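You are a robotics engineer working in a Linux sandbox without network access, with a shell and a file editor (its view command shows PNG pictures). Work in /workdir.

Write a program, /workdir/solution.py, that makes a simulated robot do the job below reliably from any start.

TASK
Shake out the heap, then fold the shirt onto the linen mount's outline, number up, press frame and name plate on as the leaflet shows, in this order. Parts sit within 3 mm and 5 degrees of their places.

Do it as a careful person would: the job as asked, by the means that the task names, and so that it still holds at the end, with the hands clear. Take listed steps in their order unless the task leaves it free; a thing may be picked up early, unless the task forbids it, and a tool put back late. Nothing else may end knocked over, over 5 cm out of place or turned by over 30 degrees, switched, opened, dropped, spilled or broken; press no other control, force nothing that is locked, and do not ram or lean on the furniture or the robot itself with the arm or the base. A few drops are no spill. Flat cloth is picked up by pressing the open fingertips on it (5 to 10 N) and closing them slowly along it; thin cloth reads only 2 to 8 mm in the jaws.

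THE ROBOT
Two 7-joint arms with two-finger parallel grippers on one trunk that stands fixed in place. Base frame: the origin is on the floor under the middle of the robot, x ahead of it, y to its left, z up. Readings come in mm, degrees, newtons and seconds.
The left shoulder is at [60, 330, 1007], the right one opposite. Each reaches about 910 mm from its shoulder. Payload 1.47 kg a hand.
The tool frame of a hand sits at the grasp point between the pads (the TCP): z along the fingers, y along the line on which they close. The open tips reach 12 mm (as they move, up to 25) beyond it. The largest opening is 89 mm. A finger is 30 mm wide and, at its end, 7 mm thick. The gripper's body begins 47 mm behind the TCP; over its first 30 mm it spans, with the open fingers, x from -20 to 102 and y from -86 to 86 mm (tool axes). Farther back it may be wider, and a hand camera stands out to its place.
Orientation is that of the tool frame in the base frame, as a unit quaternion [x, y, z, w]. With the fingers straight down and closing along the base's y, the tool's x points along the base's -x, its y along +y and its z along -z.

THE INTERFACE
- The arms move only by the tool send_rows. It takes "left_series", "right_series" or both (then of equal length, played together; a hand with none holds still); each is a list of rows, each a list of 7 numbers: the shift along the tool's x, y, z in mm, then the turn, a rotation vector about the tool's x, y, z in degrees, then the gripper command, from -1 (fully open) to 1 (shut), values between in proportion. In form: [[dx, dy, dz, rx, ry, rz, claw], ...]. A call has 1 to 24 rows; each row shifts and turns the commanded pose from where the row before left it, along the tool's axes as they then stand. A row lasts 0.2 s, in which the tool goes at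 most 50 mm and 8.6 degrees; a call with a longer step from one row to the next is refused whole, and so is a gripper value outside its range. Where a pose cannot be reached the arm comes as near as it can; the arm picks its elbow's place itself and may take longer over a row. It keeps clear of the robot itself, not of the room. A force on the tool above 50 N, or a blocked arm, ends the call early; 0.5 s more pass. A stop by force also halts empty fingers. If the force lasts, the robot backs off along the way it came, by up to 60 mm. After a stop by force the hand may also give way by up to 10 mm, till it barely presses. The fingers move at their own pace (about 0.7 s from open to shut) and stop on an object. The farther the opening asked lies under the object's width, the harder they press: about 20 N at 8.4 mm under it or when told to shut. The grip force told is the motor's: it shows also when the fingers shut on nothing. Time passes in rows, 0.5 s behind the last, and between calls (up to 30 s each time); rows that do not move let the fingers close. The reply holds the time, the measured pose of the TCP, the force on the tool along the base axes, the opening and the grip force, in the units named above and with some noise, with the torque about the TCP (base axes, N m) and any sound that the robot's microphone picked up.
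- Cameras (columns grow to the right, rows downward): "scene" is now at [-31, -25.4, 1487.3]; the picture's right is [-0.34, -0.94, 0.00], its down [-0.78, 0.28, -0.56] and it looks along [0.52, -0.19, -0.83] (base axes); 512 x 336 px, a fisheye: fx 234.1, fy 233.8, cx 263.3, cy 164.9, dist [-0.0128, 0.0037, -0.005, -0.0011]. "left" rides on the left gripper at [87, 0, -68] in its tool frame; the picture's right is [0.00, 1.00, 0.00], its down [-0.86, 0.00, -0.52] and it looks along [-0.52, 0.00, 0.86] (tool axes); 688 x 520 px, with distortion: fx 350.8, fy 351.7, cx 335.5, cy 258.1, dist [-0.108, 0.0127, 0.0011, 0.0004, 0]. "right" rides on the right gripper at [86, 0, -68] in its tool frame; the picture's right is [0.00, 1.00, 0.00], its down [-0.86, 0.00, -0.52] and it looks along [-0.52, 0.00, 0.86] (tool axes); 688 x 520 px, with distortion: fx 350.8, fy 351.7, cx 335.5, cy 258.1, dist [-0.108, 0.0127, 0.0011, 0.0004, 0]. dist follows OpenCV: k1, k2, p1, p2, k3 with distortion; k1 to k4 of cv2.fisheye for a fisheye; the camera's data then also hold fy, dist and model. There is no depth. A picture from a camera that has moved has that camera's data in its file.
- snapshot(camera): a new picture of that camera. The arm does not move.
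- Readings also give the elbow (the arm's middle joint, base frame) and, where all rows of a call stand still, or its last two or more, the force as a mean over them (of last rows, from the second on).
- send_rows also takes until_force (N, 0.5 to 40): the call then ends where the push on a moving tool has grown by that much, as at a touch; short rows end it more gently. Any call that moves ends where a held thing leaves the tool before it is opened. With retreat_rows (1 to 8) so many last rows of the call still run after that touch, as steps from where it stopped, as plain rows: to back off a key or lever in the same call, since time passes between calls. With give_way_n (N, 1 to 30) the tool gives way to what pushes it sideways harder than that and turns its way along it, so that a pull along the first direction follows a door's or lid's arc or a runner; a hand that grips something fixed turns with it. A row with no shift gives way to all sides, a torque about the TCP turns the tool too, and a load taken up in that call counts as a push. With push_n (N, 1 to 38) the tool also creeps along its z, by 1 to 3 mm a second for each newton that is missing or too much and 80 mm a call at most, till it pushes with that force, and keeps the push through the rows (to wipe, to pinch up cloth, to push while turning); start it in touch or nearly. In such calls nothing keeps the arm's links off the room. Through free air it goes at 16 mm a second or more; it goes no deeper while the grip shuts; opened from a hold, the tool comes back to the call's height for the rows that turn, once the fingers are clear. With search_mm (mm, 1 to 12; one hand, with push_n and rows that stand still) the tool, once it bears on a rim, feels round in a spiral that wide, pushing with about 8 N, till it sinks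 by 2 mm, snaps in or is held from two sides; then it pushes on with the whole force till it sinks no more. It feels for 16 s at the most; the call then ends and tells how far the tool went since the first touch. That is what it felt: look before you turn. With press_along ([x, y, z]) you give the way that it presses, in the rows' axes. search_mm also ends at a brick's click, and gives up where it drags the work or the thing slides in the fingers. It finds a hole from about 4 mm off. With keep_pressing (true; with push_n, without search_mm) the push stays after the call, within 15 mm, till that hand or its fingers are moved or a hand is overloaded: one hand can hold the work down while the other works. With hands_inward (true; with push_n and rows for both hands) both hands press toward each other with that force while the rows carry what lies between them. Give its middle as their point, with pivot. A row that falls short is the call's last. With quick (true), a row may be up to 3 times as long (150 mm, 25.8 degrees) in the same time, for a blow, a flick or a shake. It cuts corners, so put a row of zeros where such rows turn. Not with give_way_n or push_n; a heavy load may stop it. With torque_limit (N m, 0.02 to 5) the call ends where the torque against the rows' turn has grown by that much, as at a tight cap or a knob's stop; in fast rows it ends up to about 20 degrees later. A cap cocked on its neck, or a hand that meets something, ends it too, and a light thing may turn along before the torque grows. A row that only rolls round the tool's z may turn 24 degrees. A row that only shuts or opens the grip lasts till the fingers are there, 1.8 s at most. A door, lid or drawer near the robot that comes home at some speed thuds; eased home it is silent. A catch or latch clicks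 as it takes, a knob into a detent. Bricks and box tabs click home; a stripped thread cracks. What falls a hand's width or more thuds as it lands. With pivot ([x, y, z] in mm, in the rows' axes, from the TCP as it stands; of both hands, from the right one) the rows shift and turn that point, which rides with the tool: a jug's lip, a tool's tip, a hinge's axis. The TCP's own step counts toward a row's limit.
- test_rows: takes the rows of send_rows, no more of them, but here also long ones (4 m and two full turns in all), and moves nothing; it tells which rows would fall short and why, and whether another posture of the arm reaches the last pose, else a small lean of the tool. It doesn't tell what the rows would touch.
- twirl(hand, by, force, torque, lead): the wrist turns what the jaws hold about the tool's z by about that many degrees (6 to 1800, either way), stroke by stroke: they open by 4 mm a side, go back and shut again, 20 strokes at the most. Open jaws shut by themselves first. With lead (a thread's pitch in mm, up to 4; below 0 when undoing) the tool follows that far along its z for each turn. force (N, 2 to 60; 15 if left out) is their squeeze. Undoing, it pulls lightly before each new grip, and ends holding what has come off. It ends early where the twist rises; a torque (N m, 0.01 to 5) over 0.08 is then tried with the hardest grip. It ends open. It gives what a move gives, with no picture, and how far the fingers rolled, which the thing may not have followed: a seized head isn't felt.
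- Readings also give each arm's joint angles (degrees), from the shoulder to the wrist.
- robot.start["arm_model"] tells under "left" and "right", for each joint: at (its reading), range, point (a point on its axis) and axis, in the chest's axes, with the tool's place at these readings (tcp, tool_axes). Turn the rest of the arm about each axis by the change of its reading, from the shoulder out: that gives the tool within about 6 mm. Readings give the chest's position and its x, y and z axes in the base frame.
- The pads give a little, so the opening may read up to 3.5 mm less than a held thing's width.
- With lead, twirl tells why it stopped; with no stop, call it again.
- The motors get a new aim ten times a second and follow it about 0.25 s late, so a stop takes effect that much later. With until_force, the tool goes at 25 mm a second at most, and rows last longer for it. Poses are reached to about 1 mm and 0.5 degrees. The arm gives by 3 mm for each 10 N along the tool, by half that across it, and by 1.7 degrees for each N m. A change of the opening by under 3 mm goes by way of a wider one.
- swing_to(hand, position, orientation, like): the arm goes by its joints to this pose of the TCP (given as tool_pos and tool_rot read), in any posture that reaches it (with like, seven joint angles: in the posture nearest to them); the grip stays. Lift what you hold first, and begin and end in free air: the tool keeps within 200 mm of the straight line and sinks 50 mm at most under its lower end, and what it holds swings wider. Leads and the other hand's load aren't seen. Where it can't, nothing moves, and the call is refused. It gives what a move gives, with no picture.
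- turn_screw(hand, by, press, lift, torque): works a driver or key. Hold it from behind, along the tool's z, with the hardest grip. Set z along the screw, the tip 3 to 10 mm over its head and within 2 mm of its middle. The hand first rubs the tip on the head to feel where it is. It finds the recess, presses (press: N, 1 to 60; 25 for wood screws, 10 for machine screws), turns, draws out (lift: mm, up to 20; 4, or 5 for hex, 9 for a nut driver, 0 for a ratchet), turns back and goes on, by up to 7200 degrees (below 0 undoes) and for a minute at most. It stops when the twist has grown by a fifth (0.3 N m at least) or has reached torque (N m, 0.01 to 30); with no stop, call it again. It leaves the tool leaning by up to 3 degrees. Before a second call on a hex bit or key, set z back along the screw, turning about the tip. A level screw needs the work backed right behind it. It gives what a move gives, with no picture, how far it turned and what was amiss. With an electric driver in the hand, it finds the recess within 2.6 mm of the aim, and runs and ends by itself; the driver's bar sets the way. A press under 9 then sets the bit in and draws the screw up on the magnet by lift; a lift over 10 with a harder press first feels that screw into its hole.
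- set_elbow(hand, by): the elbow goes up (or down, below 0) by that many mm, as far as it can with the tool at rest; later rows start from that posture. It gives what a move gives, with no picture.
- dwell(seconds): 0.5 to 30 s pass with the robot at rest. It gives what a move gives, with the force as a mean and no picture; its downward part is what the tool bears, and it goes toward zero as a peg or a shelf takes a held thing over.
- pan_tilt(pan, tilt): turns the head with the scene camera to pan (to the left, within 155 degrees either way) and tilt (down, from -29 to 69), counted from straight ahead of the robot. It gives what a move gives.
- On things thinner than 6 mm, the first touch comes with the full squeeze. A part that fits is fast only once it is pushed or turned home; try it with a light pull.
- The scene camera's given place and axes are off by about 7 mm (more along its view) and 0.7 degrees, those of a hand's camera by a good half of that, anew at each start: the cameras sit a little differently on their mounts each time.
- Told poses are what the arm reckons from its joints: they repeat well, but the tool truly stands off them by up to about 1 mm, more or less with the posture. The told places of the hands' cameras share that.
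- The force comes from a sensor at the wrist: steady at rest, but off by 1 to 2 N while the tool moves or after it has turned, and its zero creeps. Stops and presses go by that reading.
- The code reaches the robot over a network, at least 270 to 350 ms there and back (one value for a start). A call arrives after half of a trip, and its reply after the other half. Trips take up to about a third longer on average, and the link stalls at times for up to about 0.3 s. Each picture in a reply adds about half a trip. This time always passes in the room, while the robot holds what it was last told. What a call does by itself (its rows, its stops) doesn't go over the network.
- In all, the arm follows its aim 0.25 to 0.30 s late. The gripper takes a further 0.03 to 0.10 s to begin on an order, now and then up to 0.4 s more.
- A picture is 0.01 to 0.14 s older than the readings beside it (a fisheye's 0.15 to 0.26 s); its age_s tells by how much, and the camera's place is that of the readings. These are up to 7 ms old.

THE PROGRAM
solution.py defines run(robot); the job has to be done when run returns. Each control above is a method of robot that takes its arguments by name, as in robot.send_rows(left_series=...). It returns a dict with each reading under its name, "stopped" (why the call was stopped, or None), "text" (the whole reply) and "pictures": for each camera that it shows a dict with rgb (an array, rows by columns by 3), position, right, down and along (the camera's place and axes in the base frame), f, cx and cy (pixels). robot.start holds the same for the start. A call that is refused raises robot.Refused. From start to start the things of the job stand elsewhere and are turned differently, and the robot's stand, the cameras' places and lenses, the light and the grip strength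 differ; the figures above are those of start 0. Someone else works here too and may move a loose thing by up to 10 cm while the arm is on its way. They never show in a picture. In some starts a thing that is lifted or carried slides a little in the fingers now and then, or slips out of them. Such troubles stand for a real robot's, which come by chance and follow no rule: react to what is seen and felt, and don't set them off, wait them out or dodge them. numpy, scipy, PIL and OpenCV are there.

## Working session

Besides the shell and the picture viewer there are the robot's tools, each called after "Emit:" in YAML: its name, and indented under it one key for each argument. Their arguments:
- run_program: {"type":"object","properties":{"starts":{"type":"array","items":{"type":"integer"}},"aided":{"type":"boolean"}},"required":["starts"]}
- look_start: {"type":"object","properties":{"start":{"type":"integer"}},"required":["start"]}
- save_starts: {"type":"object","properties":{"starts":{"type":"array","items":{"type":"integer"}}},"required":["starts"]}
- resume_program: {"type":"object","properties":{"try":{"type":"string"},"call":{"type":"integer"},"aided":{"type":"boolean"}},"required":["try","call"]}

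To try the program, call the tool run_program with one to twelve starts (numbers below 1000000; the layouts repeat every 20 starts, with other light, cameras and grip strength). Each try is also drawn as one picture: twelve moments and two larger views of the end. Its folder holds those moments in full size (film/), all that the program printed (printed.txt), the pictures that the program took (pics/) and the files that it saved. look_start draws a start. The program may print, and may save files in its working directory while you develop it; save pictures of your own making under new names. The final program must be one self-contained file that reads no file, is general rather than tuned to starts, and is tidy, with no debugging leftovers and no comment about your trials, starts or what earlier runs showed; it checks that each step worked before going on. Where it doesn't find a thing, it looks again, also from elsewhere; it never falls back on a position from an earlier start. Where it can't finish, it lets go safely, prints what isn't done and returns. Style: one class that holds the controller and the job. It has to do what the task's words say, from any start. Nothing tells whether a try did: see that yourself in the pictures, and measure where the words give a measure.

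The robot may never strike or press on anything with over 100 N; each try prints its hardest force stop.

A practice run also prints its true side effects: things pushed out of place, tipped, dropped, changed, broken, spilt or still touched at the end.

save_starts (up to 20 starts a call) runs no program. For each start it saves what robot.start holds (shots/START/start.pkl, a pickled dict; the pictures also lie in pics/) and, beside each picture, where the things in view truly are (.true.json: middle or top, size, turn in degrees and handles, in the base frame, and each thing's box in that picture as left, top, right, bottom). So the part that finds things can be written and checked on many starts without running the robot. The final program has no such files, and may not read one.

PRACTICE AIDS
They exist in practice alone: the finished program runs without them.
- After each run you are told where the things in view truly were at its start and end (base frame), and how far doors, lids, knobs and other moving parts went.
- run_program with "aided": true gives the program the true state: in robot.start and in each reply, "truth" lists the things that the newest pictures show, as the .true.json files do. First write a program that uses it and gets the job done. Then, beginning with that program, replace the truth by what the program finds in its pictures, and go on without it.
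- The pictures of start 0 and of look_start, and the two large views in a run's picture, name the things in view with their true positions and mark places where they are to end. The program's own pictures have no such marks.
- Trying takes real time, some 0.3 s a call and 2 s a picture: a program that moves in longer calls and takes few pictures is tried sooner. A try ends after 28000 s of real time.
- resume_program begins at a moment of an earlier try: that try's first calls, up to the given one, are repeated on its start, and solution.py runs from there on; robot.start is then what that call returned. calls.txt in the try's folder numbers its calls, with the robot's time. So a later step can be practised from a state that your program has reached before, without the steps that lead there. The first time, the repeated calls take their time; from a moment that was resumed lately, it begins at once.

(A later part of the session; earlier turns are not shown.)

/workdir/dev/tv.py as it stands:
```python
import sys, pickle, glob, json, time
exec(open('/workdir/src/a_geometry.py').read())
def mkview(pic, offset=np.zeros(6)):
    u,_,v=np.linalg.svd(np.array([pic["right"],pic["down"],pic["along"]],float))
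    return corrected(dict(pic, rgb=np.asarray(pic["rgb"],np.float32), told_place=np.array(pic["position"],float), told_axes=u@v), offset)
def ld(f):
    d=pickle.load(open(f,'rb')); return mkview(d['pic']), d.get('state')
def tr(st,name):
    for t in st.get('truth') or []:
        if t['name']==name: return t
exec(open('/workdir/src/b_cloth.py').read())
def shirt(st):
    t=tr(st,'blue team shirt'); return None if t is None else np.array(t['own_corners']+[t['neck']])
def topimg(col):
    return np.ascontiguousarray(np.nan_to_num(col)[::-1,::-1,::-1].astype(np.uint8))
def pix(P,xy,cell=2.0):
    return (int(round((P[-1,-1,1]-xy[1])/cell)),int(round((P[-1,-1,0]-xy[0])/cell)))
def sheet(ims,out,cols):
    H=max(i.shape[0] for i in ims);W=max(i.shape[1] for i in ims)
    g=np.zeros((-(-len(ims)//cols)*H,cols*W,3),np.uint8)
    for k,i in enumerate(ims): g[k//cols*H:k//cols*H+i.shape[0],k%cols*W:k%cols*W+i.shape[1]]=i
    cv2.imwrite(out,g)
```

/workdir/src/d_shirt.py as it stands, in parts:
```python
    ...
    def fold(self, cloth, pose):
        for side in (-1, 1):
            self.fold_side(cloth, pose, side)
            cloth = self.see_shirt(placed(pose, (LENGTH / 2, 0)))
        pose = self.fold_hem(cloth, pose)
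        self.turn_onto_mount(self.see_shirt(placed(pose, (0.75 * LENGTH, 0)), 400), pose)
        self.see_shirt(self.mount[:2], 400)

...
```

View /tmp/a.png

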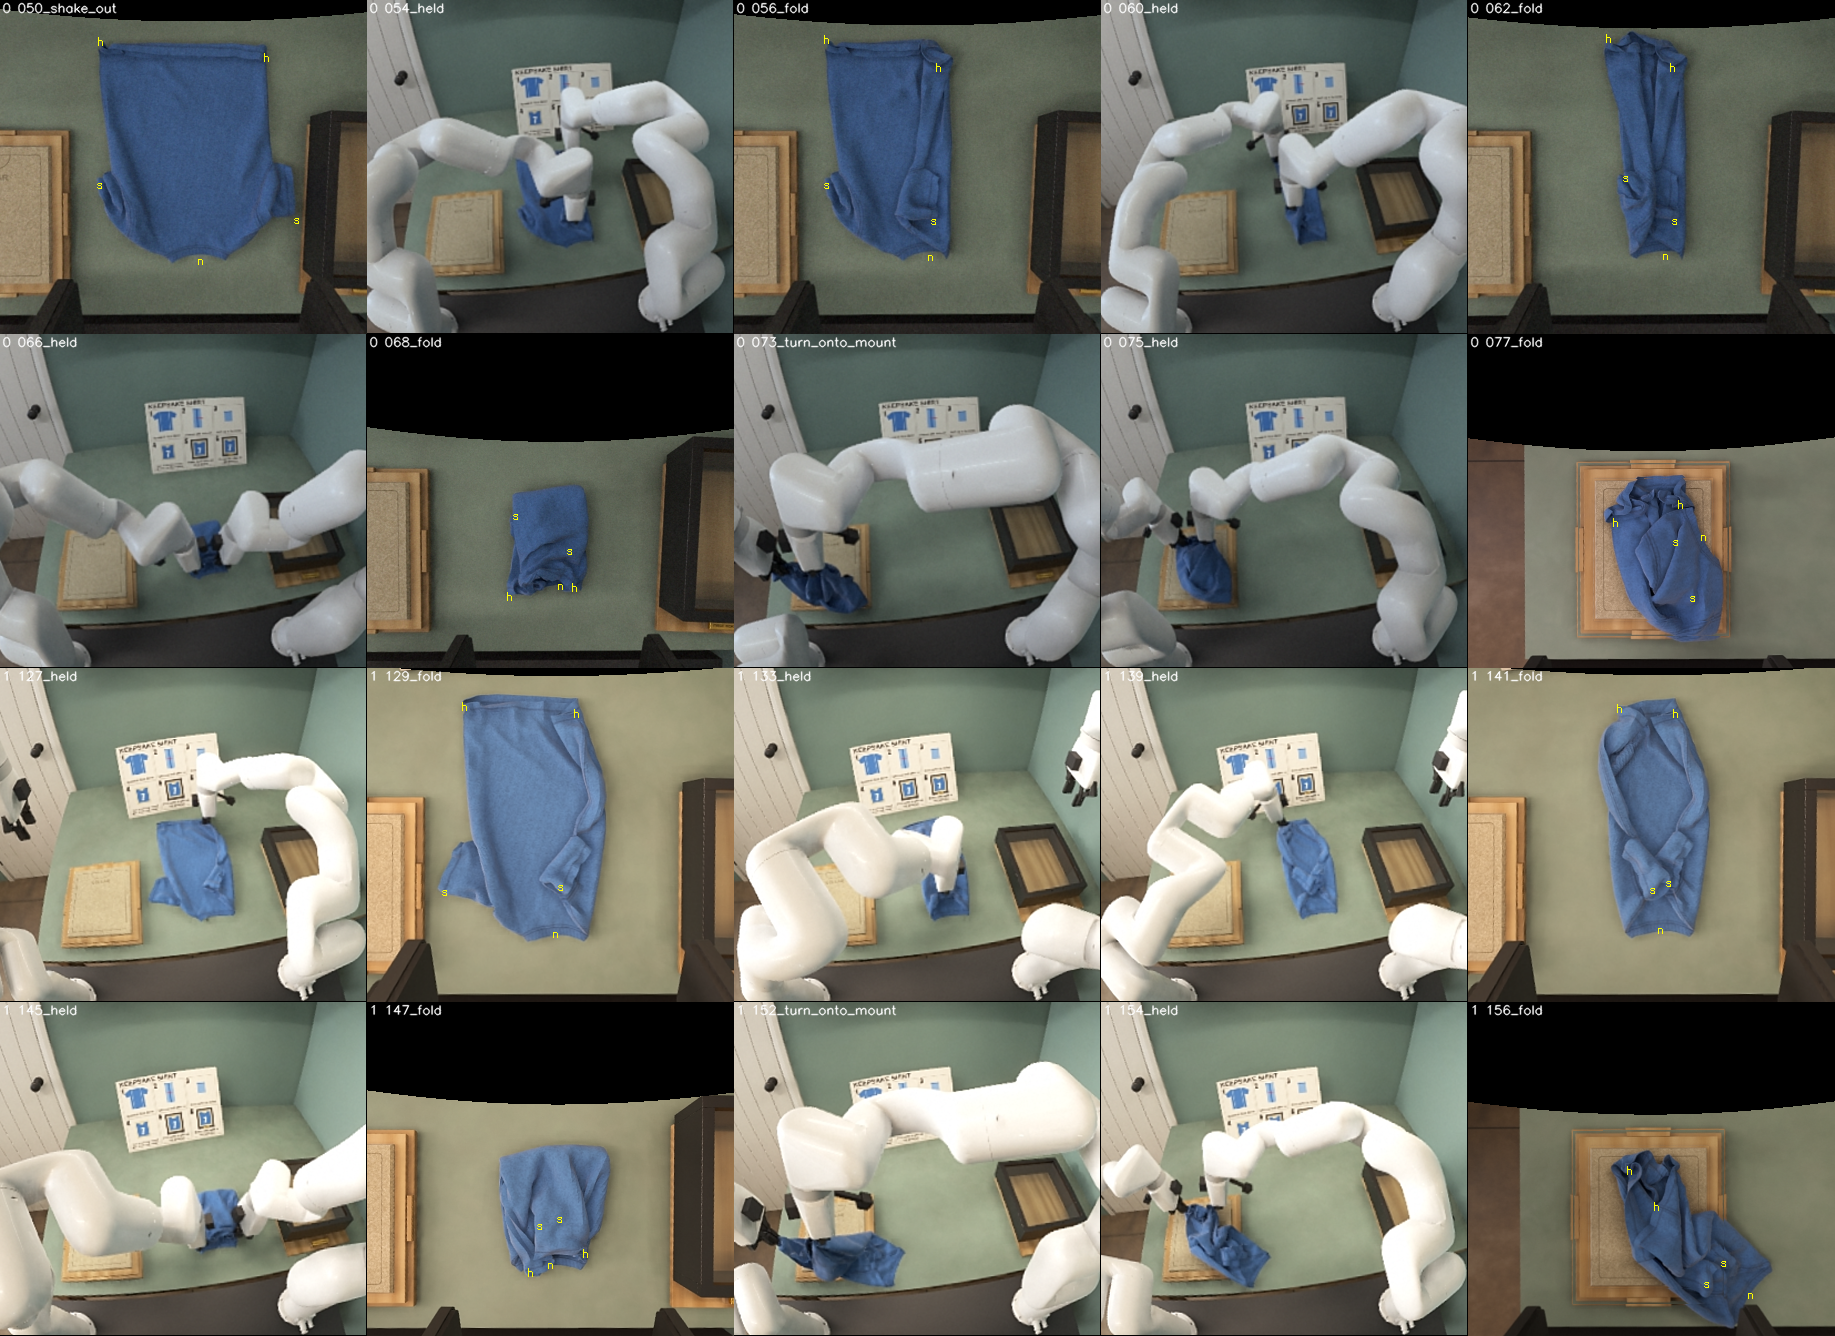

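```bash
cd /workdir; tail -30 runs/012_start16/log.txt | cut -c1-330; echo ======; grep -n -B14 "! swap_hands" runs/012_start7/log.txt | cut -c1-330 | head -50; echo =====; grep -n -B10 "! swap_hands" runs/012_start13/log.txt | cut -c1-330 | head -30;  echo =====; grep -n -B8 "! dangle" runs/012_start13/log.txt | cut -c1-330 | head -60
```

```text
    try: job.run()
         ~~~~~~~^^
  File "solution.py", line 837, in g
    try: r = f(*a, **kw)
             ~^^^^^^^^^^
  File "solution.py", line 804, in run
    self.survey()
    ~~~~~~~~~~~^^
  File "solution.py", line 837, in g
    try: r = f(*a, **kw)
             ~^^^^^^^^^^
  File "solution.py", line 494, in survey
    self.frame = self.calibrate("right", frame, rim, FRAME, dark_to_light)
                 ~~~~~~~~~~~~~~^^^^^^^^^^^^^^^^^^^^^^^^^^^^^^^^^^^^^^^^^^^
  File "solution.py", line 837, in g
    try: r = f(*a, **kw)
             ~^^^^^^^^^^
  File "solution.py", line 470, in calibrate
    views = [self.look_down(hand, pose, rise + height, heading * SIDE[hand])
             ~~~~~~~~~~~~~~^^^^^^^^^^^^^^^^^^^^^^^^^^^^^^^^^^^^^^^^^^^^^^^^^
  File "solution.py", line 464, in look_down
    self.move({hand: pose}, rows=2)
    ~~~~~~~~~^^^^^^^^^^^^^^^^^^^^^^
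  File "solution.py", line 401, in move
    return self.play(**options)
           ~~~~~~~~~^^^^^^^^^^^
  File "solution.py", line 396, in play
    raise Mishap(stopped or "a place was out of reach")
<run_path>.Mishap: stopped in row 5 (right hand): the arm was blocked (forearm on something outside); the commanded pose is now the measured one

======
251-      #86 send_rows 15 {quick:True} t=239.7 real=2421
252-         l [362, -60, 1290] h90 l12 e[2.5, -1.3, -3.7] F[-0.2, 0.0, -0.3] g3.1/28 q[-95, -28, 100, 41, 49, 122, 127] el[125, 190, 1262]
253-         r [363, -342, 1290] h-90 l10 e[3.1, -1.0, -3.9] F[0.3, 0.4, -1.0] g3.9/24 q[-7, -16, -3, 77, 10, 120, 85] el[31, -329, 1303]
254-   > see_hanging((left,right)) 
255-      pic p087_hang_by_hem_s [[358, -364, 1260], [361, -50, 1275], [340, -31, 929], [370, -369, 954], [377, -201, 878]] {'top_z': 1289.0, 'lies_open': 0.13}
256-   < see_hanging = (411.0,4581)
257-  < hang_by_hem = True
258-  > swap_hands() 
259-   > see_shirt([450.0, -37.8]) 
260-      #88 send_rows 24 {quick:True} t=242.9 real=2445
261-         l [571, 118, 1166] h90 l0 e[17.2, 224.6, 219.1] F[-0.6, -0.5, -0.4] g3.1/27 q[-122, -36, 110, 52, 36, 110, 17] el[200, 200, 1235]
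262-         r [318, 56, 1175] h0 l-18 e[-6.0, 210.2, 220.1] F[0.9, 0.1, -0.8] g3.9/23 q[5, 2, 52, 81, -2, 98, 162] el[98, -285, 1299]
263-         TEXT right hand out of reach, approached as far as the arm can: row 8 (row 8: the arm would meet the other arm; short by 17.0 mm and 0.0 degrees)
264-    ! see_shirt: a place was out of reach
265:   ! swap_hands: a place was out of reach
=====
391-      pic p126_hang_by_hem_s [[359, -311, 1260], [362, -10, 1271], [337, 10, 931], [352, -309, 924], [354, -166, 870]] {'top_z': 1287.0, 'lies_open': 0.13}
392-   < see_hanging = (393.0,3789)
393-  < hang_by_hem = True
394-  > swap_hands() 
395-   > see_shirt([450.0, -37.4]) 
396-      #127 send_rows 24 {quick:True} t=376.7 real=2981
397-         l [583, 122, 1145] h90 l0 e[56.3, 153.9, 169.0] F[-1.0, -0.1, -0.5] g3.2/28 q[-135, -27, 142, 56, 16, 102, 13] el[202, 234, 1250]
398-         r [320, 92, 1157] h0 l-18 e[-17.2, 226.3, 166.7] F[0.5, 0.1, -0.4] g3.5/19 q[0, 17, 72, 76, -16, 98, 174] el[160, -279, 1283]
399-         TEXT right hand out of reach, approached as far as the arm can: row 8 (row 8: the arm would meet the other arm; short by 34.0 mm and 0.0 degrees)
400-    ! see_shirt: a place was out of reach
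401:   ! swap_hands: a place was out of reach
=====
424-         r [400, -478, 1120] h-90 l0 e[0.5, 0.5, 0.0] F[0.0, 0.2, 0.0] g44.8/0 q[-26, -20, 2, 111, 1, 88, 66] el[17, -308, 1301]
425-      #134 send_rows 7 {push_n:6} t=399.7 real=3118
426-         l [619, 142, 769] h90 l0 e[0.6, -0.2, -1.8] F[-2.1, 0.2, 5.7] g8.3/3 q[-132, -44, 145, 97, 32, 49, 88] el[239, 176, 1188]
427-   > dangle(left) 
428-      #135 send_rows 16 {quick:True} t=401.8 real=3145
429-         l [579, 96, 1015] h90 l45 e[149.2, 208.4, -342.1] F[-0.8, 1.5, -2.6] g0.0/6 q[-124, -21, 137, 89, 23, 75, 99] el[168, 233, 1267]
430-         r [400, -476, 1117] h-90 l0 e[0.1, 3.0, -3.2] F[-0.3, 2.6, -3.2] g44.8/0 q[-26, -20, 2, 112, 1, 88, 66] el[15, -307, 1300]
431-         TEXT stopped in row 6 (left hand): the held thing left the tool; the commanded pose is now the measured one
432:    ! dangle: stopped in row 6 (left hand): the held thing left the tool; the commanded pose is now the measured one
--
456-         r [400, -479, 1120] h-90 l0 e[0.5, -0.1, 0.1] F[0.3, -0.1, -0.1] g44.8/0 q[-26, -20, 1, 112, 1, 88, 66] el[16, -308, 1301]
457-      #142 send_rows 7 {push_n:6} t=418.7 real=3202
458-         l [631, 128, 768] h90 l0 e[-0.0, -0.3, -2.7] F[-2.0, 0.3, 6.2] g4.0/22 q[-130, -48, 141, 92, 36, 53, 88] el[243, 162, 1171]
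459-   > dangle(left) 
460-      #143 send_rows 16 {quick:True} t=420.8 real=3221
461-         l [587, 76, 1038] h90 l45 e[156.8, 188.4, -319.3] F[2.9, 1.2, 0.9] g0.0/6 q[-121, -24, 133, 84, 28, 78, 99] el[170, 222, 1262]
462-         r [401, -476, 1117] h-90 l0 e[0.8, 2.8, -3.2] F[0.8, 3.2, -2.7] g44.8/0 q[-25, -20, 2, 112, 0, 88, 66] el[16, -307, 1301]
463-         TEXT stopped in row 7 (left hand): the held thing left the tool; the commanded pose is now the measured one
464:    ! dangle: stopped in row 7 (left hand): the held thing left the tool; the commanded pose is now the measured one
--
488-         r [400, -478, 1120] h-90 l0 e[-0.3, 0.3, 0.2] F[0.0, 0.0, 0.2] g44.5/0 q[-25, -20, 1, 112, 0, 88, 66] el[14, -307, 1300]
489-      #150 send_rows 7 {push_n:6} t=441.7 real=3290
490-         l [642, 125, 770] h90 l0 e[0.2, -0.1, -0.5] F[-0.1, 0.7, 6.0] g3.2/9 q[-129, -51, 139, 89, 39, 55, 87] el[246, 156, 1161]
491-   > dangle(left) 
492-      #151 send_rows 16 {quick:True} t=443.6 real=3302
493-         l [624, 100, 994] h90 l45 e[193.6, 212.5, -362.9] F[-1.7, -0.9, 5.7] g0.0/0 q[-124, -34, 129, 79, 31, 78, 94] el[200, 194, 1232]
494-         r [398, -480, 1122] h-90 l0 e[-1.5, -1.0, 1.5] F[-1.3, -1.4, 1.8] g44.5/0 q[-25, -20, 1, 111, 0, 88, 66] el[16, -308, 1301]
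495-         TEXT stopped in row 6 (left hand): the held thing left the tool; the commanded pose is now the measured one
496:    ! dangle: stopped in row 6 (left hand): the held thing left the tool; the commanded pose is now the measured one
--
520-         r [400, -479, 1120] h-90 l0 e[-0.3, -0.4, -0.5] F[-0.1, 0.0, 0.0] g44.8/0 q[-25, -20, 1, 112, 0, 88, 66] el[15, -308, 1300]
521-      #158 send_rows 7 {push_n:6} t=467.3 real=3377
522-         l [298, 82, 794] h90 l0 e[1.5, -2.0, -3.3] F[1.2, 0.6, 5.8] g3.5/10 q[-99, 5, 144, 155, -5, 28, 140] el[93, 317, 1303]
523-   > dangle(left) 
524-      #159 send_rows 15 {quick:True} t=470.0 real=3410
525-         l [391, -66, 1254] h90 l45 e[-38.8, 47.1, -103.8] F[-0.8, -1.4, 0.2] g0.0/0 q[-91, 7, 136, 86, 18, 77, 133] el[97, 331, 1302]
526-         r [400, -480, 1119] h-90 l0 e[-0.4, -1.5, -0.7] F[-0.8, -0.9, -1.0] g44.8/0 q[-25, -19, 1, 111, 0, 89, 66] el[18, -310, 1301]
527-         TEXT stopped in row 9 (left hand): the held thing left the tool; the commanded pose is now the measured one
528:    ! dangle: stopped in row 9 (left hand): the held thing left the tool; the commanded pose is now the measured one
```

```bash
cd /workdir; python3 - <<'E'
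import re,glob
fs=[]
for d in sorted(glob.glob('runs/012_start*'),key=lambda s:int(s.split('start')[1])):
    last=None
    for l in open(d+'/log.txt'):
        m=re.match(r'\s+pic (\S+) (.*)',l)
        if m: last=m.group(1); info=m.group(2)
        if '> fold(' in l: fs.append(f'{d}/{last}.pkl'); print(d,last,info)
open('/tmp/flat.txt','w').write(' '.join(fs))
E
HALF=260,290 python3 dev/sheet.py /tmp/a.png 5 1.5 $(cat /tmp/flat.txt)
```

```text
runs/012_start0 p050_shake_out_r [[691, 49, 760], [663, -249, 750], [372, -304, 746], [435, 50, 741], [298, -130, 742]] {'top_z': 779.0, 'lies_open': 0.84}
runs/012_start1 p052_shake_out_r [[700, 37, 763], [709, -257, 752], [365, -326, 743], [381, 75, 747], [285, -106, 744]] {'top_z': 770.0, 'lies_open': 0.89}
runs/012_start1 p117_shake_out_r [[694, 47, 756], [700, -259, 758], [353, -281, 746], [365, 78, 743], [288, -121, 744]] {'top_z': 778.0, 'lies_open': 0.86}
runs/012_start2 p059_shake_out_r [[679, 55, 771], [670, -243, 757], [379, -309, 748], [379, 54, 743], [310, -76, 743]] {'top_z': 771.0, 'lies_open': 0.87}
runs/012_start5 p083_shake_out_r [[715, -3, 753], [711, -310, 757], [371, -353, 741], [399, 27, 772], [301, -161, 742]] {'top_z': 783.0, 'lies_open': 0.85}
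runs/012_start5 p135_shake_out_r [[707, -14, 743], [681, -294, 764], [422, -346, 741], [406, -48, 743], [288, -177, 744]] {'top_z': 776.0, 'lies_open': 0.81}
runs/012_start5 p141_shake_out_r [[707, -14, 743], [681, -294, 764], [422, -346, 741], [406, -48, 743], [288, -177, 744]] {'top_z': 775.0, 'lies_open': 0.81}
runs/012_start5 p147_shake_out_r [[707, -14, 743], [681, -294, 764], [422, -346, 741], [406, -48, 743], [288, -177, 744]] {'top_z': 773.0, 'lies_open': 0.81}
runs/012_start5 p153_shake_out_r [[707, -14, 743], [681, -294, 764], [422, -346, 741], [406, -48, 743], [288, -177, 744]] {'top_z': 773.0, 'lies_open': 0.81}
runs/012_start5 p159_shake_out_r [[707, -14, 743], [681, -294, 764], [422, -346, 741], [406, -48, 743], [288, -177, 744]] {'top_z': 773.0, 'lies_open': 0.81}
runs/012_start6 p059_shake_out_r [[702, -12, 760], [705, -308, 765], [385, -327, 741], [376, -15, 741], [298, -182, 743]] {'top_z': 772.0, 'lies_open': 0.93}
runs/012_start6 p137_shake_out_r [[704, -14, 758], [707, -317, 755], [352, -374, 747], [374, 2, 750], [285, -183, 743]] {'top_z': 778.0, 'lies_open': 0.87}
runs/012_start7 p122_shake_out_r [[679, -47, 755], [671, -356, 753], [365, -420, 748], [362, -32, 747], [301, -233, 743]] {'top_z': 770.0, 'lies_open': 0.84}
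runs/012_start7 p194_shake_out_r [[687, -45, 762], [673, -359, 751], [376, -426, 748], [383, 6, 750], [304, -219, 747]] {'top_z': 778.0, 'lies_open': 0.87}
runs/012_start8 p077_shake_out_r [[711, 33, 761], [696, -241, 761], [373, -328, 749], [413, 102, 747], [294, -90, 744]] {'top_z': 770.0, 'lies_open': 0.93}
runs/012_start9 p059_shake_out_r [[705, 84, 764], [697, -193, 763], [377, -205, 741], [381, 88, 741], [291, -48, 742]] {'top_z': 784.0, 'lies_open': 0.91}
runs/012_start11 p065_shake_out_r [[703, 93, 749], [712, -209, 757], [370, -298, 747], [342, 86, 745], [286, -66, 742]] {'top_z': 775.0, 'lies_open': 0.94}
runs/012_start13 p069_shake_out_r [[709, -11, 761], [688, -310, 761], [371, -380, 770], [362, -4, 754], [293, -160, 742]] {'top_z': 783.0, 'lies_open': 0.93}
runs/012_start19 p059_shake_out_r [[679, -21, 761], [692, -317, 768], [374, -394, 748], [366, -28, 744], [295, -167, 743]] {'top_z': 773.0, 'lies_open': 0.89}
```

View /tmp/a.png

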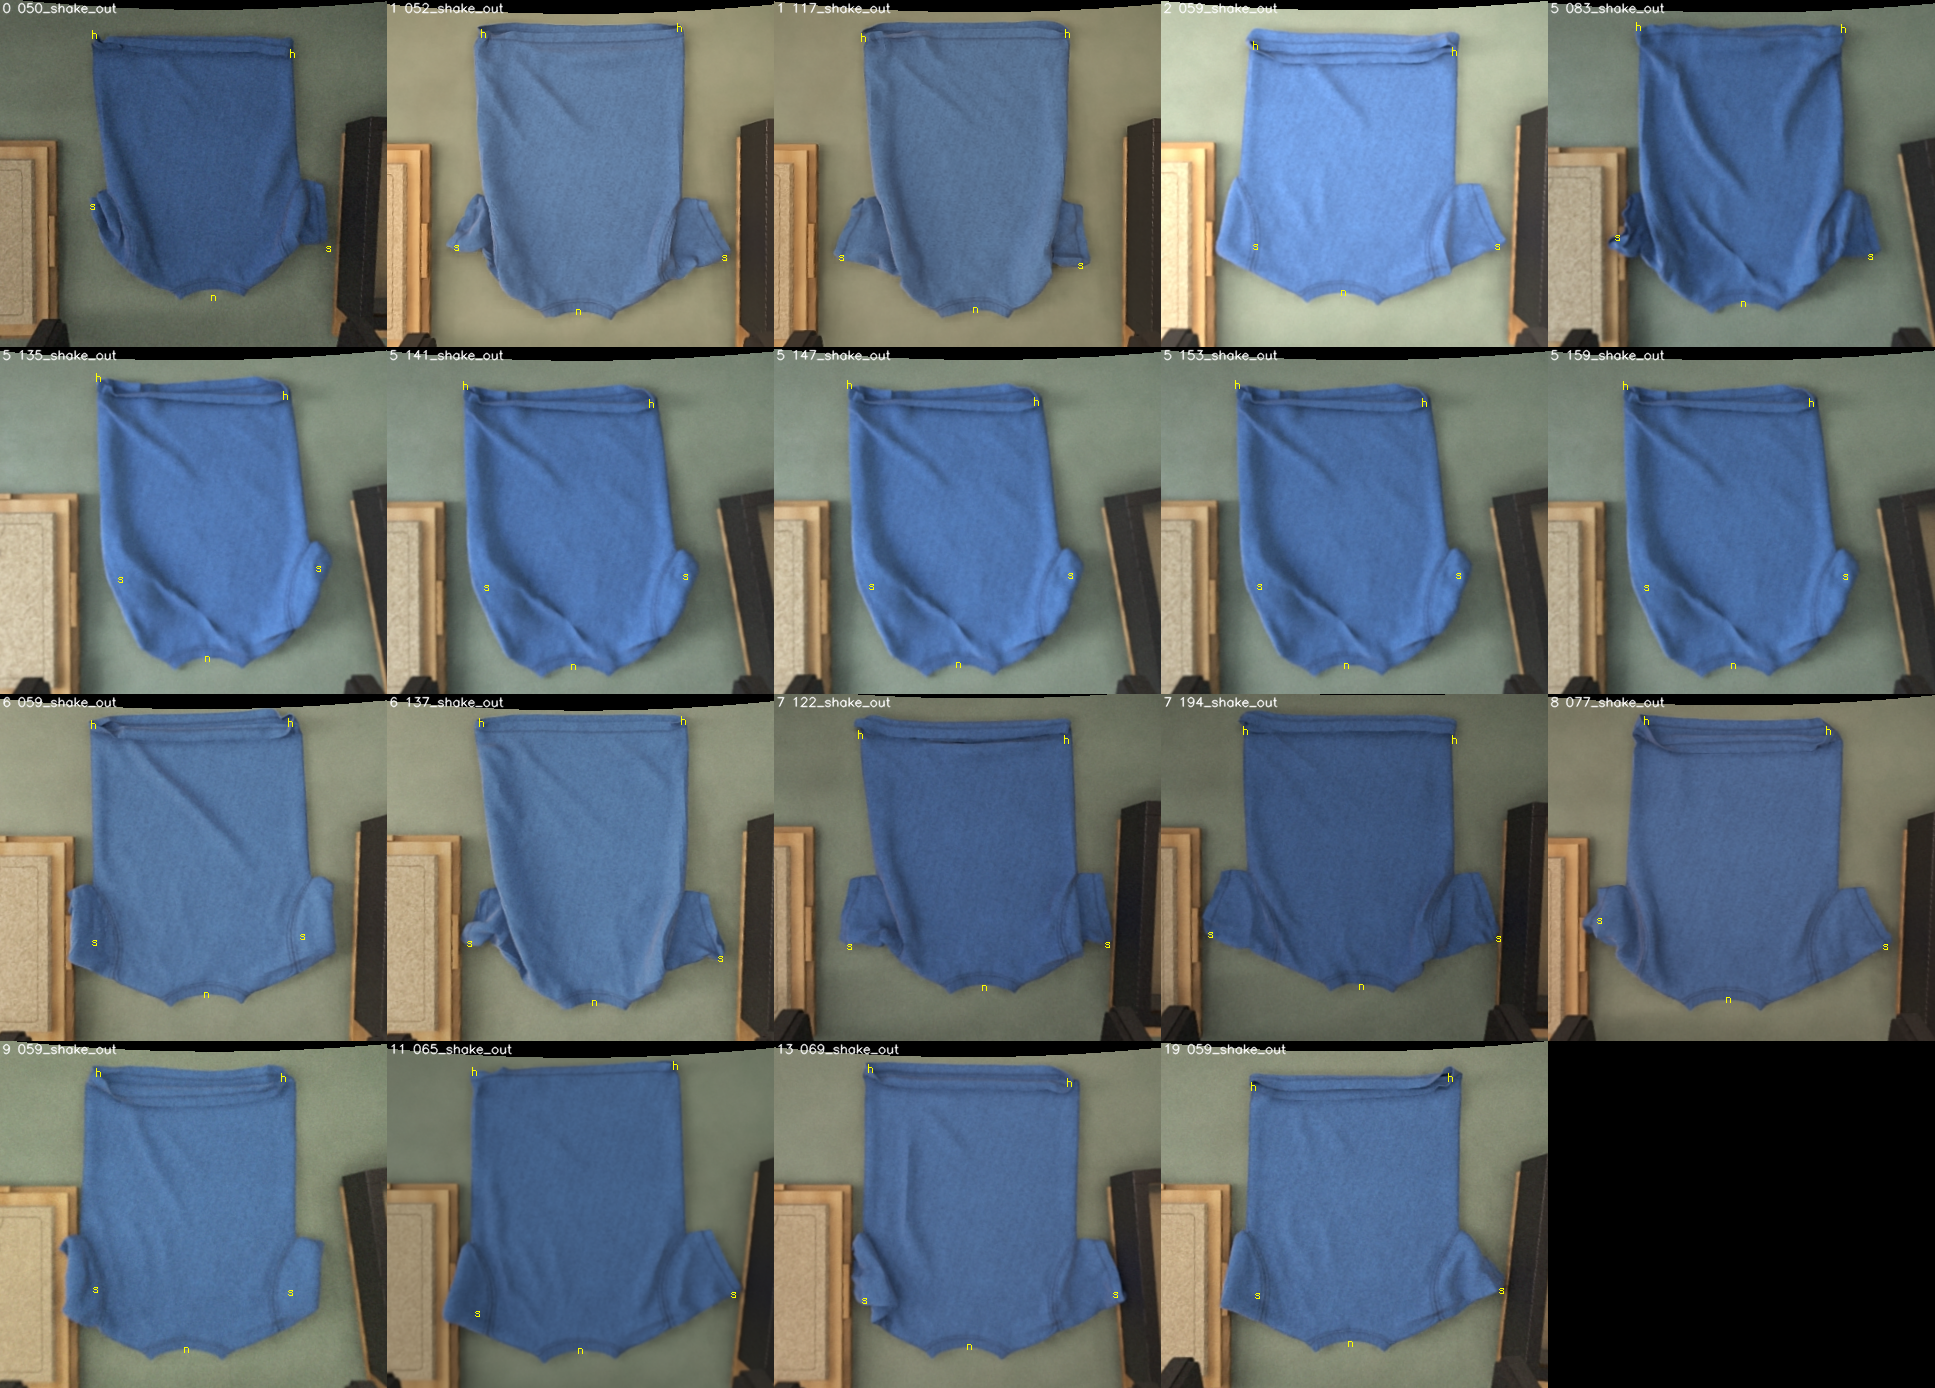

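```bash
cd /workdir; for s in 0 6; do grep -A75 "> fold(" runs/012_start$s/log.txt | cut -c1-200 | head -48; echo; done; grep -B12 "forearm on" runs/012_start16/log.txt | cut -c1-220 | head -30
```

```text
 > fold(Cloth(A=1129,print=0),[689.2, -99.6, 183.1]) 
  > fold_side(Cloth(A=1129,print=0),[689.2, -99.6, 183.1],-1) 
   > pinch({left:[395.8, -288.3],right:[666.6, -236.4]},None) 
      #51 send_rows 12 {quick:True} t=126.2 real=1270
         l [395, -288, 772] h82 l2 e[-1.3, -0.9, 0.6] F[-0.2, 0.0, 0.1] g40.6/0 q[42, 67, 40, 57, -38, 66, 158] el[251, 116, 1086]
         r [667, -236, 770] h-90 l0 e[0.5, 0.8, -0.2] F[0.2, 0.3, 0.4] g39.7/0 q[10, 42, -2, 90, 2, 48, 98] el[291, -290, 1191]
      #52 send_rows 7 {push_n:6} t=130.4 real=1329
         l [399, -288, 768] h82 l2 e[3.5, -0.9, -3.4] F[2.9, -1.0, 5.1] g4.5/20 q[42, 67, 39, 56, -38, 65, 158] el[251, 115, 1085]
         r [668, -235, 769] h-90 l0 e[1.6, 1.5, -1.1] F[-0.1, 1.1, 6.0] g4.5/20 q[10, 42, -2, 91, 2, 47, 98] el[290, -289, 1191]
   > fold_over({left:[387.1, -127.4],right:[661.9, -149.7]}) 
      #53 send_rows 9 {} t=133.2 real=1379
         l [385, -126, 773] h82 l2 e[-2.5, -0.1, -3.3] F[2.6, -1.4, 1.3] g4.5/19 q[14, 42, 44, 107, -38, 46, 160] el[267, 239, 1201]
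         r [661, -151, 774] h-90 l0 e[-1.3, -1.0, -2.8] F[-3.2, -1.2, 4.4] g3.8/20 q[18, 44, -2, 86, 2, 50, 106] el[289, -258, 1183]
      pic p054_held_s [[696, 50, 759], [660, -160, 769], [380, -148, 747], [435, 50, 741], [304, -136, 742]] {'top_z': 770.0, 'lies_open': 0.58}
  > see_shirt([487.0, -110.5]) 
      #55 send_rows 14 {quick:True} t=137.9 real=1435
         l [399, 349, 1117] h90 l0 e[-0.7, -0.8, -3.3] F[0.1, 0.1, -0.2] g45.1/0 q[-27, -27, 18, 117, 8, 90, 79] el[-13, 275, 1290]
         r [425, -112, 1165] h0 l-18 e[-0.3, -1.8, -3.5] F[0.1, 0.2, 0.1] g88.3/0 q[28, -21, 6, 110, -8, 76, 35] el[10, -350, 1300]
      pic p056_fold_r [[695, 52, 759], [645, -149, 781], [370, -142, 753], [435, 50, 741], [304, -136, 742]] {'top_z': 781.0, 'lies_open': 0.59}
  < see_shirt = Cloth(A=790,print=0)
  > fold_side(Cloth(A=790,print=0),[689.2, -99.6, 183.1],1) 
   > pinch({right:[433.3, 35.7],left:[651.8, 36.0]},None) 
      #57 send_rows 11 {quick:True} t=141.6 real=1445
         l [650, 34, 770] h90 l0 e[-1.7, -2.5, -0.3] F[0.0, -0.3, 0.3] g39.7/0 q[7, 55, 30, 73, -28, 59, 130] el[321, 270, 1136]
         r [433, 37, 771] h-90 l0 e[-0.6, 1.0, 0.9] F[-0.3, 0.6, 0.4] g39.7/0 q[31, 28, 14, 116, -10, 37, 141] el[208, -226, 1243]
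      #58 send_rows 7 {push_n:6} t=150.0 real=1593
         l [651, 35, 768] h90 l0 e[-0.6, -1.2, -3.0] F[-3.5, -0.1, 6.1] g3.5/20 q[7, 55, 29, 74, -28, 58, 130] el[321, 271, 1137]
         r [437, 36, 770] h-90 l0 e[4.0, 0.8, -0.9] F[3.2, 0.3, 6.1] g8.0/10 q[32, 28, 13, 116, -11, 37, 142] el[209, -224, 1242]
   > fold_over({right:[439.5, -78.0],left:[656.7, -54.7]}) 
      #59 send_rows 6 {} t=152.3 real=1648
         l [655, -53, 772] h90 l5 e[-1.5, -0.2, -4.5] F[-5.3, 0.2, 2.5] g3.5/20 q[17, 65, 29, 55, -24, 63, 131] el[325, 222, 1090]
         r [438, -76, 776] h-90 l0 e[-1.1, 2.0, -0.1] F[4.5, 3.2, 4.0] g7.7/9 q[22, 17, 12, 132, -6, 32, 128] el[180, -271, 1273]
      pic p060_held_s [[680, -37, 763], [645, -150, 782], [373, -147, 755], [438, -70, 756], [306, -133, 742]] {'top_z': 793.0, 'lies_open': 0.34}
  > see_shirt([487.0, -110.5]) 
      #61 send_rows 14 {quick:True} t=156.5 real=1715
         l [399, 350, 1116] h90 l0 e[-0.9, -0.6, -3.6] F[0.1, -0.1, -0.2] g44.8/0 q[-34, -28, 22, 117, 10, 90, 76] el[-10, 261, 1288]
         r [426, -112, 1164] h0 l-18 e[0.5, -1.4, -4.6] F[0.1, 0.5, -0.3] g88.3/0 q[26, -20, 8, 110, -7, 76, 34] el[10, -347, 1300]
      pic p062_fold_r [[698, -35, 761], [645, -150, 782], [370, -155, 753], [447, -67, 759], [306, -136, 742]] {'top_z': 797.0, 'lies_open': 0.34}
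  < see_shirt = Cloth(A=465,print=0)
  > fold_hem(Cloth(A=465,print=0),[689.2, -99.6, 183.1]) 
   > pinch_pair([683.9, -78.3],[685.8, -139.8]) {lean:12}
    > pinch({left:[683.9, -78.3],right:[685.8, -139.8]},{left:91.8,right:-88.2},40.0,12) 
      #63 send_rows 11 {quick:True} t=160.2 real=1729
         l [685, -69, 774] h92 l18 e[1.3, 2.3, -0.3] F[0.0, 0.7, 3.4] g40.0/0 q[13, 69, 34, 52, -20, 56, 126] el[335, 236, 1071]
         r [687, -146, 775] h-88 l12 e[1.3, -0.9, 1.6] F[0.4, 0.3, 1.0] g39.7/1 q[12, 47, 1, 81, 15, 50, 92] el[305, -276, 1168]
      #64 send_rows 7 {push_n:6} t=163.6 real=1786
         l [684, -72, 774] h92 l18 e[0.2, -1.2, 0.2] F[-0.7, -0.6, 5.9] g8.3/11 q[12, 69, 34, 53, -19, 55, 126] el[336, 239, 1072]
         r [685, -144, 774] h-88 l12 e[-0.6, 1.0, 0.5] F[-1.9, -0.4, 6.1] g6.7/13 q[12, 47, 1, 82, 15, 49, 92] el[304, -276, 1168]

 > fold(Cloth(A=1404,print=0),[718.3, -167.4, 181.9]) 
  > fold_side(Cloth(A=1404,print=0),[718.3, -167.4, 181.9],-1) 
   > pinch({left:[372.6, -360.3],right:[693.0, -312.3]},None) 
      #60 send_rows 12 {quick:True} t=166.0 real=1502
         l [373, -354, 773] h82 l15 e[-0.8, 0.4, -0.4] F[0.0, 0.1, 0.7] g40.3/0 q[-92, -79, 117, 50, 77, 69, 122] el[119, 40, 1041]
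         r [692, -312, 770] h-90 l0 e[-0.7, 0.3, -0.2] F[0.0, 0.2, 0.3] g39.7/0 q[12, 46, -13, 85, 12, 51, 84] el[303, -292, 1175]
      #61 send_rows 7 {push_n:6} t=170.1 real=1553
         l [377, -356, 770] h82 l15 e[4.0, -1.7, -3.3] F[3.6, -0.2, 6.1] g5.1/22 q[-94, -80, 116, 48, 77, 69, 123] el[126, 41, 1035]
         r [692, -312, 766] h-90 l0 e[-0.6, 0.1, -4.0] F[-5.4, 0.1, 6.0] g4.8/22 q[12, 47, -13, 84, 12, 52, 85] el[306, -292, 1171]
   > fold_over({left:[366.7, -181.4],right:[689.6, -208.4]}) 
      #62 send_rows 10 {} t=172.9 real=1588
         l [367, -176, 775] h83 l15 e[-0.9, -1.3, -1.1] F[3.9, -2.5, 3.8] g4.8/22 q[-70, -61, 112, 105, 82, 62, 92] el[13, 64, 1132]
         r [688, -209, 774] h-90 l0 e[-1.2, -0.2, -2.7] F[-4.8, -0.2, 3.1] g4.8/21 q[20, 47, -13, 82, 11, 52, 95] el[297, -254, 1170]
      pic p063_held_s [[703, -14, 761], [690, -202, 757], [371, -148, 746], [377, -15, 741], [305, -192, 744]] {'top_z': 774.0, 'lies_open': 0.61}
  > see_shirt([515.9, -174.0]) 
      #64 send_rows 14 {quick:True} t=177.6 real=1639
         l [400, 318, 1114] h90 l0 e[-0.4, 0.9, -6.5] F[-0.1, -0.2, 0.1] g44.8/0 q[-57, -37, 39, 116, 22, 95, 68] el[9, 191, 1265]
         r [451, -175, 1163] h0 l-18 e[-3.0, -0.7, -5.0] F[0.1, 0.3, 0.2] g88.8/0 q[35, -23, -7, 113, -12, 74, 30] el[9, -374, 1297]
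      pic p065_fold_r [[703, -14, 761], [703, -202, 764], [379, -149, 749], [377, -15, 741], [305, -192, 744]] {'top_z': 780.0, 'lies_open': 0.6}
  < see_shirt = Cloth(A=902,print=0)
  > fold_side(Cloth(A=902,print=0),[718.3, -167.4, 181.9],1) 
   > pinch({right:[357.1, -2.7],left:[683.6, -24.4]},None) 
      #66 send_rows 11 {quick:True} t=181.7 real=1649
         l [684, -22, 773] h90 l8 e[0.8, -0.9, 0.9] F[0.1, 0.1, 0.2] g40.3/0 q[-135, -69, 140, 52, 47, 69, 100] el[287, 150, 1075]
         r [355, -3, 788] h-90 l0 e[-2.1, -0.3, -0.1] F[-0.3, 0.2, 0.0] g40.0/0 q[35, 13, 13, 135, -5, 33, 141] el[148, -255, 1281]
      #67 send_rows 7 {push_n:6} t=185.9 real=1699
         l [684, -24, 768] h90 l8 e[0.5, -2.5, -4.3] F[-2.6, -0.4, 6.7] g5.1/22 q[-135, -70, 140, 51, 48, 68, 100] el[287, 149, 1072]
         r [358, -3, 766] h-90 l0 e[0.5, 0.1, -22.9] F[-2.1, -1.9, 7.0] g0.0/17 q[36, 17, 12, 134, -7, 29, 143] el[162, -244, 1273]
      #68 send_rows 5 {} t=188.6 real=1729
         r [357, -2, 786] h-90 l0 e[-0.5, 0.2, -2.2] F[-0.1, -0.1, -0.1] g64.8/0 q[35, 13, 12, 134, -5, 33, 142] el[150, -253, 1280]
      #69 send_rows 7 {push_n:6} t=191.7 real=1762
         r [357, -2, 776] h-90 l0 e[-0.4, 0.2, -12.1] F[0.1, 0.2, 0.0] g0.0/18 q[35, 15, 12, 135, -6, 31, 142] el[155, -249, 1277]
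    ! pinch: the fingers closed on nothing
   ! fold_side: the fingers closed on nothing
  ! fold: the fingers closed on nothing
the fingers closed on nothing
 > let_go() 
      #70 send_rows 13 {quick:True} t=196.3 real=1790
         l [399, 318, 1116] h90 l0 e[-0.8, 0.9, -4.1] F[0.1, -0.1, 0.0] g44.5/0 q[-116, 39, 140, 116, -24, 96, 118] el[23, 483, 1259]
         r [401, -485, 1118] h-90 l0 e[1.3, -2.1, -2.1] F[-0.2, 0.3, -0.1] g44.8/0 q[14, -23, -30, 111, -11, 89, 76] el[-3, -372, 1295]
 > shake_out() 
  > see_shirt([440.0, -164.9]) 
      #71 send_rows 8 {quick:True} t=198.8 real=1794
         l [399, 319, 1116] h90 l0 e[-1.1, 1.2, -4.1] F[0.0, 0.0, 0.1] g44.5/0 q[-116, 39, 140, 116, -24, 96, 118] el[22, 484, 1259]
         r [379, -167, 1168] h0 l-18 e[0.9, -1.8, -0.8] F[0.0, -0.2, -0.1] g88.3/0 q[43, -34, -6, 119, -14, 80, 38] el[-23, -415, 1280]
      pic p072_shake_out_r [[710, -13, 747], [706, -202, 762], [385, -144, 749], [386, -15, 741], [310, -185, 744]] {'top_z': 778.0, 'lies_open': 0.58}
      #73 send_rows 3 {quick:True} t=200.8 real=1798
         l [401, 317, 1120] h90 l0 e[0.9, -0.8, -0.5] F[0.2, -0.1, 0.1] g44.5/0 q[-116, 39, 140, 115, -24, 96, 118] el[25, 482, 1261]

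         r [358, -336, 1148] h0 l-18 e[0.1, 0.0, -0.5] F[0.1, -0.3, 0.2] g88.7/0 q[26, -50, -14, 131, -16, 81, 15] el[-108, -428, 1233]
      pic p014_search_r [[451, -11, 742], [397, -17, 741], [345, 83, 741], [441, -94, 741], [296, 8, 744]] {'top_z': 838.0, 'lies_open': 0.2}
  < search = [418.0, -334.0, -9.0]
  > calibrate(right,[418.0, -334.0, -9.0],823.0,(292.0,252.0),dark_to_light) 
      #15 send_rows 8 {quick:True} t=31.1 real=49
         r [418, -272, 1162] h-90 l-18 e[0.0, -0.2, 0.4] F[-0.2, -0.3, 0.6] g88.7/0 q[2, -16, 15, 102, -13, 99, 105] el[26, -318, 1302]
      pic p016_calibrate_r [[451, -11, 742], [397, -17, 741], [345, 83, 741], [441, -94, 741], [296, 8, 744]] {'top_z': 838.0, 'lies_open': 0.2}
      #17 send_rows 7 {quick:True} t=34.0 real=55
         r [358, -324, 1051] h-10 l-18 e[0.4, -0.2, -0.4] F[-0.3, -0.1, 0.2] g88.7/0 q[22, -54, -12, 149, -18, 68, 28] el[-126, -417, 1223]
      pic p018_calibrate_r [[451, -11, 742], [397, -17, 741], [345, 83, 741], [441, -94, 741], [296, 8, 744]] {'top_z': 838.0, 'lies_open': 0.2}
      #19 send_rows 7 {quick:True} t=37.1 real=59
         r [384, -373, 1106] h70 l-18 e[-13.0, 19.4, -25.4] F[-0.2, -0.5, 0.3] g88.7/0 q[40, -52, -35, 130, -18, 80, -30] el[-77, -483, 1222]
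         TEXT the right forearm leant on something, up to 39 N | stops so far: 1 | stopped in row 5 (right hand): the arm was blocked (forearm on something outside); the commanded pose is now the measured one
   ! calibrate: stopped in row 5 (right hand): the arm was blocked (forearm on something outside); the commanded pose is now the measured one
  ! survey: stopped in row 5 (right hand): the arm was blocked (forearm on something outside); the commanded pose is now the measured one
 ! run: stopped in row 5 (right hand): the arm was blocked (forearm on something outside); the commanded pose is now the measured one
--
             ~^^^^^^^^^^
  File "solution.py", line 470, in calibrate
    views = [self.look_down(hand, pose, rise + height, heading * SIDE[hand])
             ~~~~~~~~~~~~~~^^^^^^^^^^^^^^^^^^^^^^^^^^^^^^^^^^^^^^^^^^^^^^^^^
  File "solution.py", line 464, in look_down
    self.move({hand: pose}, rows=2)
    ~~~~~~~~~^^^^^^^^^^^^^^^^^^^^^^
  File "solution.py", line 401, in move
    return self.play(**options)
           ~~~~~~~~~^^^^^^^^^^^
  File "solution.py", line 396, in play
    raise Mishap(stopped or "a place was out of reach")
<run_path>.Mishap: stopped in row 5 (right hand): the arm was blocked (forearm on something outside); the commanded pose is now the measured one
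```

```bash
cd /workdir; NOMARK=1 HALF=250,230 python3 dev/sheet.py /tmp/a.png 3 0.75 runs/012_start0/p0{50,56,62}_*.pkl runs/012_start6/p0{59,65}_*.pkl runs/012_start9/p079*.pkl; cat dev/kin.py
```

```text
import numpy as np, pickle
from scipy.spatial.transform import Rotation as Rot
class Kin:
    def __init__(self, start, h):
        m = start["arm_model"][h]
        self.c = np.array(start["chest position"]); A = np.array(start["chest axes"]).T
        self.at = np.array(m["at"]); self.rng = np.array(m["range"])
        self.pt = np.array(m["point"]) @ A.T + self.c; self.ax = np.array(m["axis"]) @ A.T
        self.ax /= np.linalg.norm(self.ax, axis=1)[:, None]
        self.tcp = A @ m["tcp"] + self.c; self.R = A @ np.array(m["tool_axes"]).T
    def fk(self, q, full=False):
        Rs = Rot.from_rotvec(self.ax * np.radians(q - self.at)[:, None]).as_matrix()
        R, t = np.eye(3), np.zeros(3); P, A = [], []
        for i in range(7):
            P.append(R @ self.pt[i] + t); A.append(R @ self.ax[i])
            t = t + R @ (self.pt[i] - Rs[i] @ self.pt[i]); R = R @ Rs[i]
        p, Q = R @ self.tcp + t, R @ self.R
        return (p, Q, np.array(P), np.array(A)) if full else (p, Q)
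    def ik(self, p, Q, q0, iters=60, rest=None):
        q = np.array(q0, float)
        for k in range(iters):
            a, B, P, A = self.fk(q, True)
            e = np.r_[(p - a) / 300, Rot.from_matrix(Q @ B.T).as_rotvec()]
            if np.abs(e).max() < 1e-3 and k > 3: break
            J = np.vstack([np.cross(A, a - P).T / 300, A.T])
            Ji = J.T @ np.linalg.inv(J @ J.T + 2e-3 * np.eye(6))
            dq = Ji @ e
            if rest is not None and k < iters - 15:
                dq += (np.eye(7) - Ji @ J) @ np.radians(rest - q) * 0.1
            dq *= min(1, 0.3 / max(np.abs(dq).max(), 1e-9))
            q = np.clip(q + np.degrees(dq), self.rng[:, 0] + 1, self.rng[:, 1] - 1)
        a, B = self.fk(q)
        return q, np.linalg.norm(p - a), np.degrees(Rot.from_matrix(Q @ B.T).magnitude())
```

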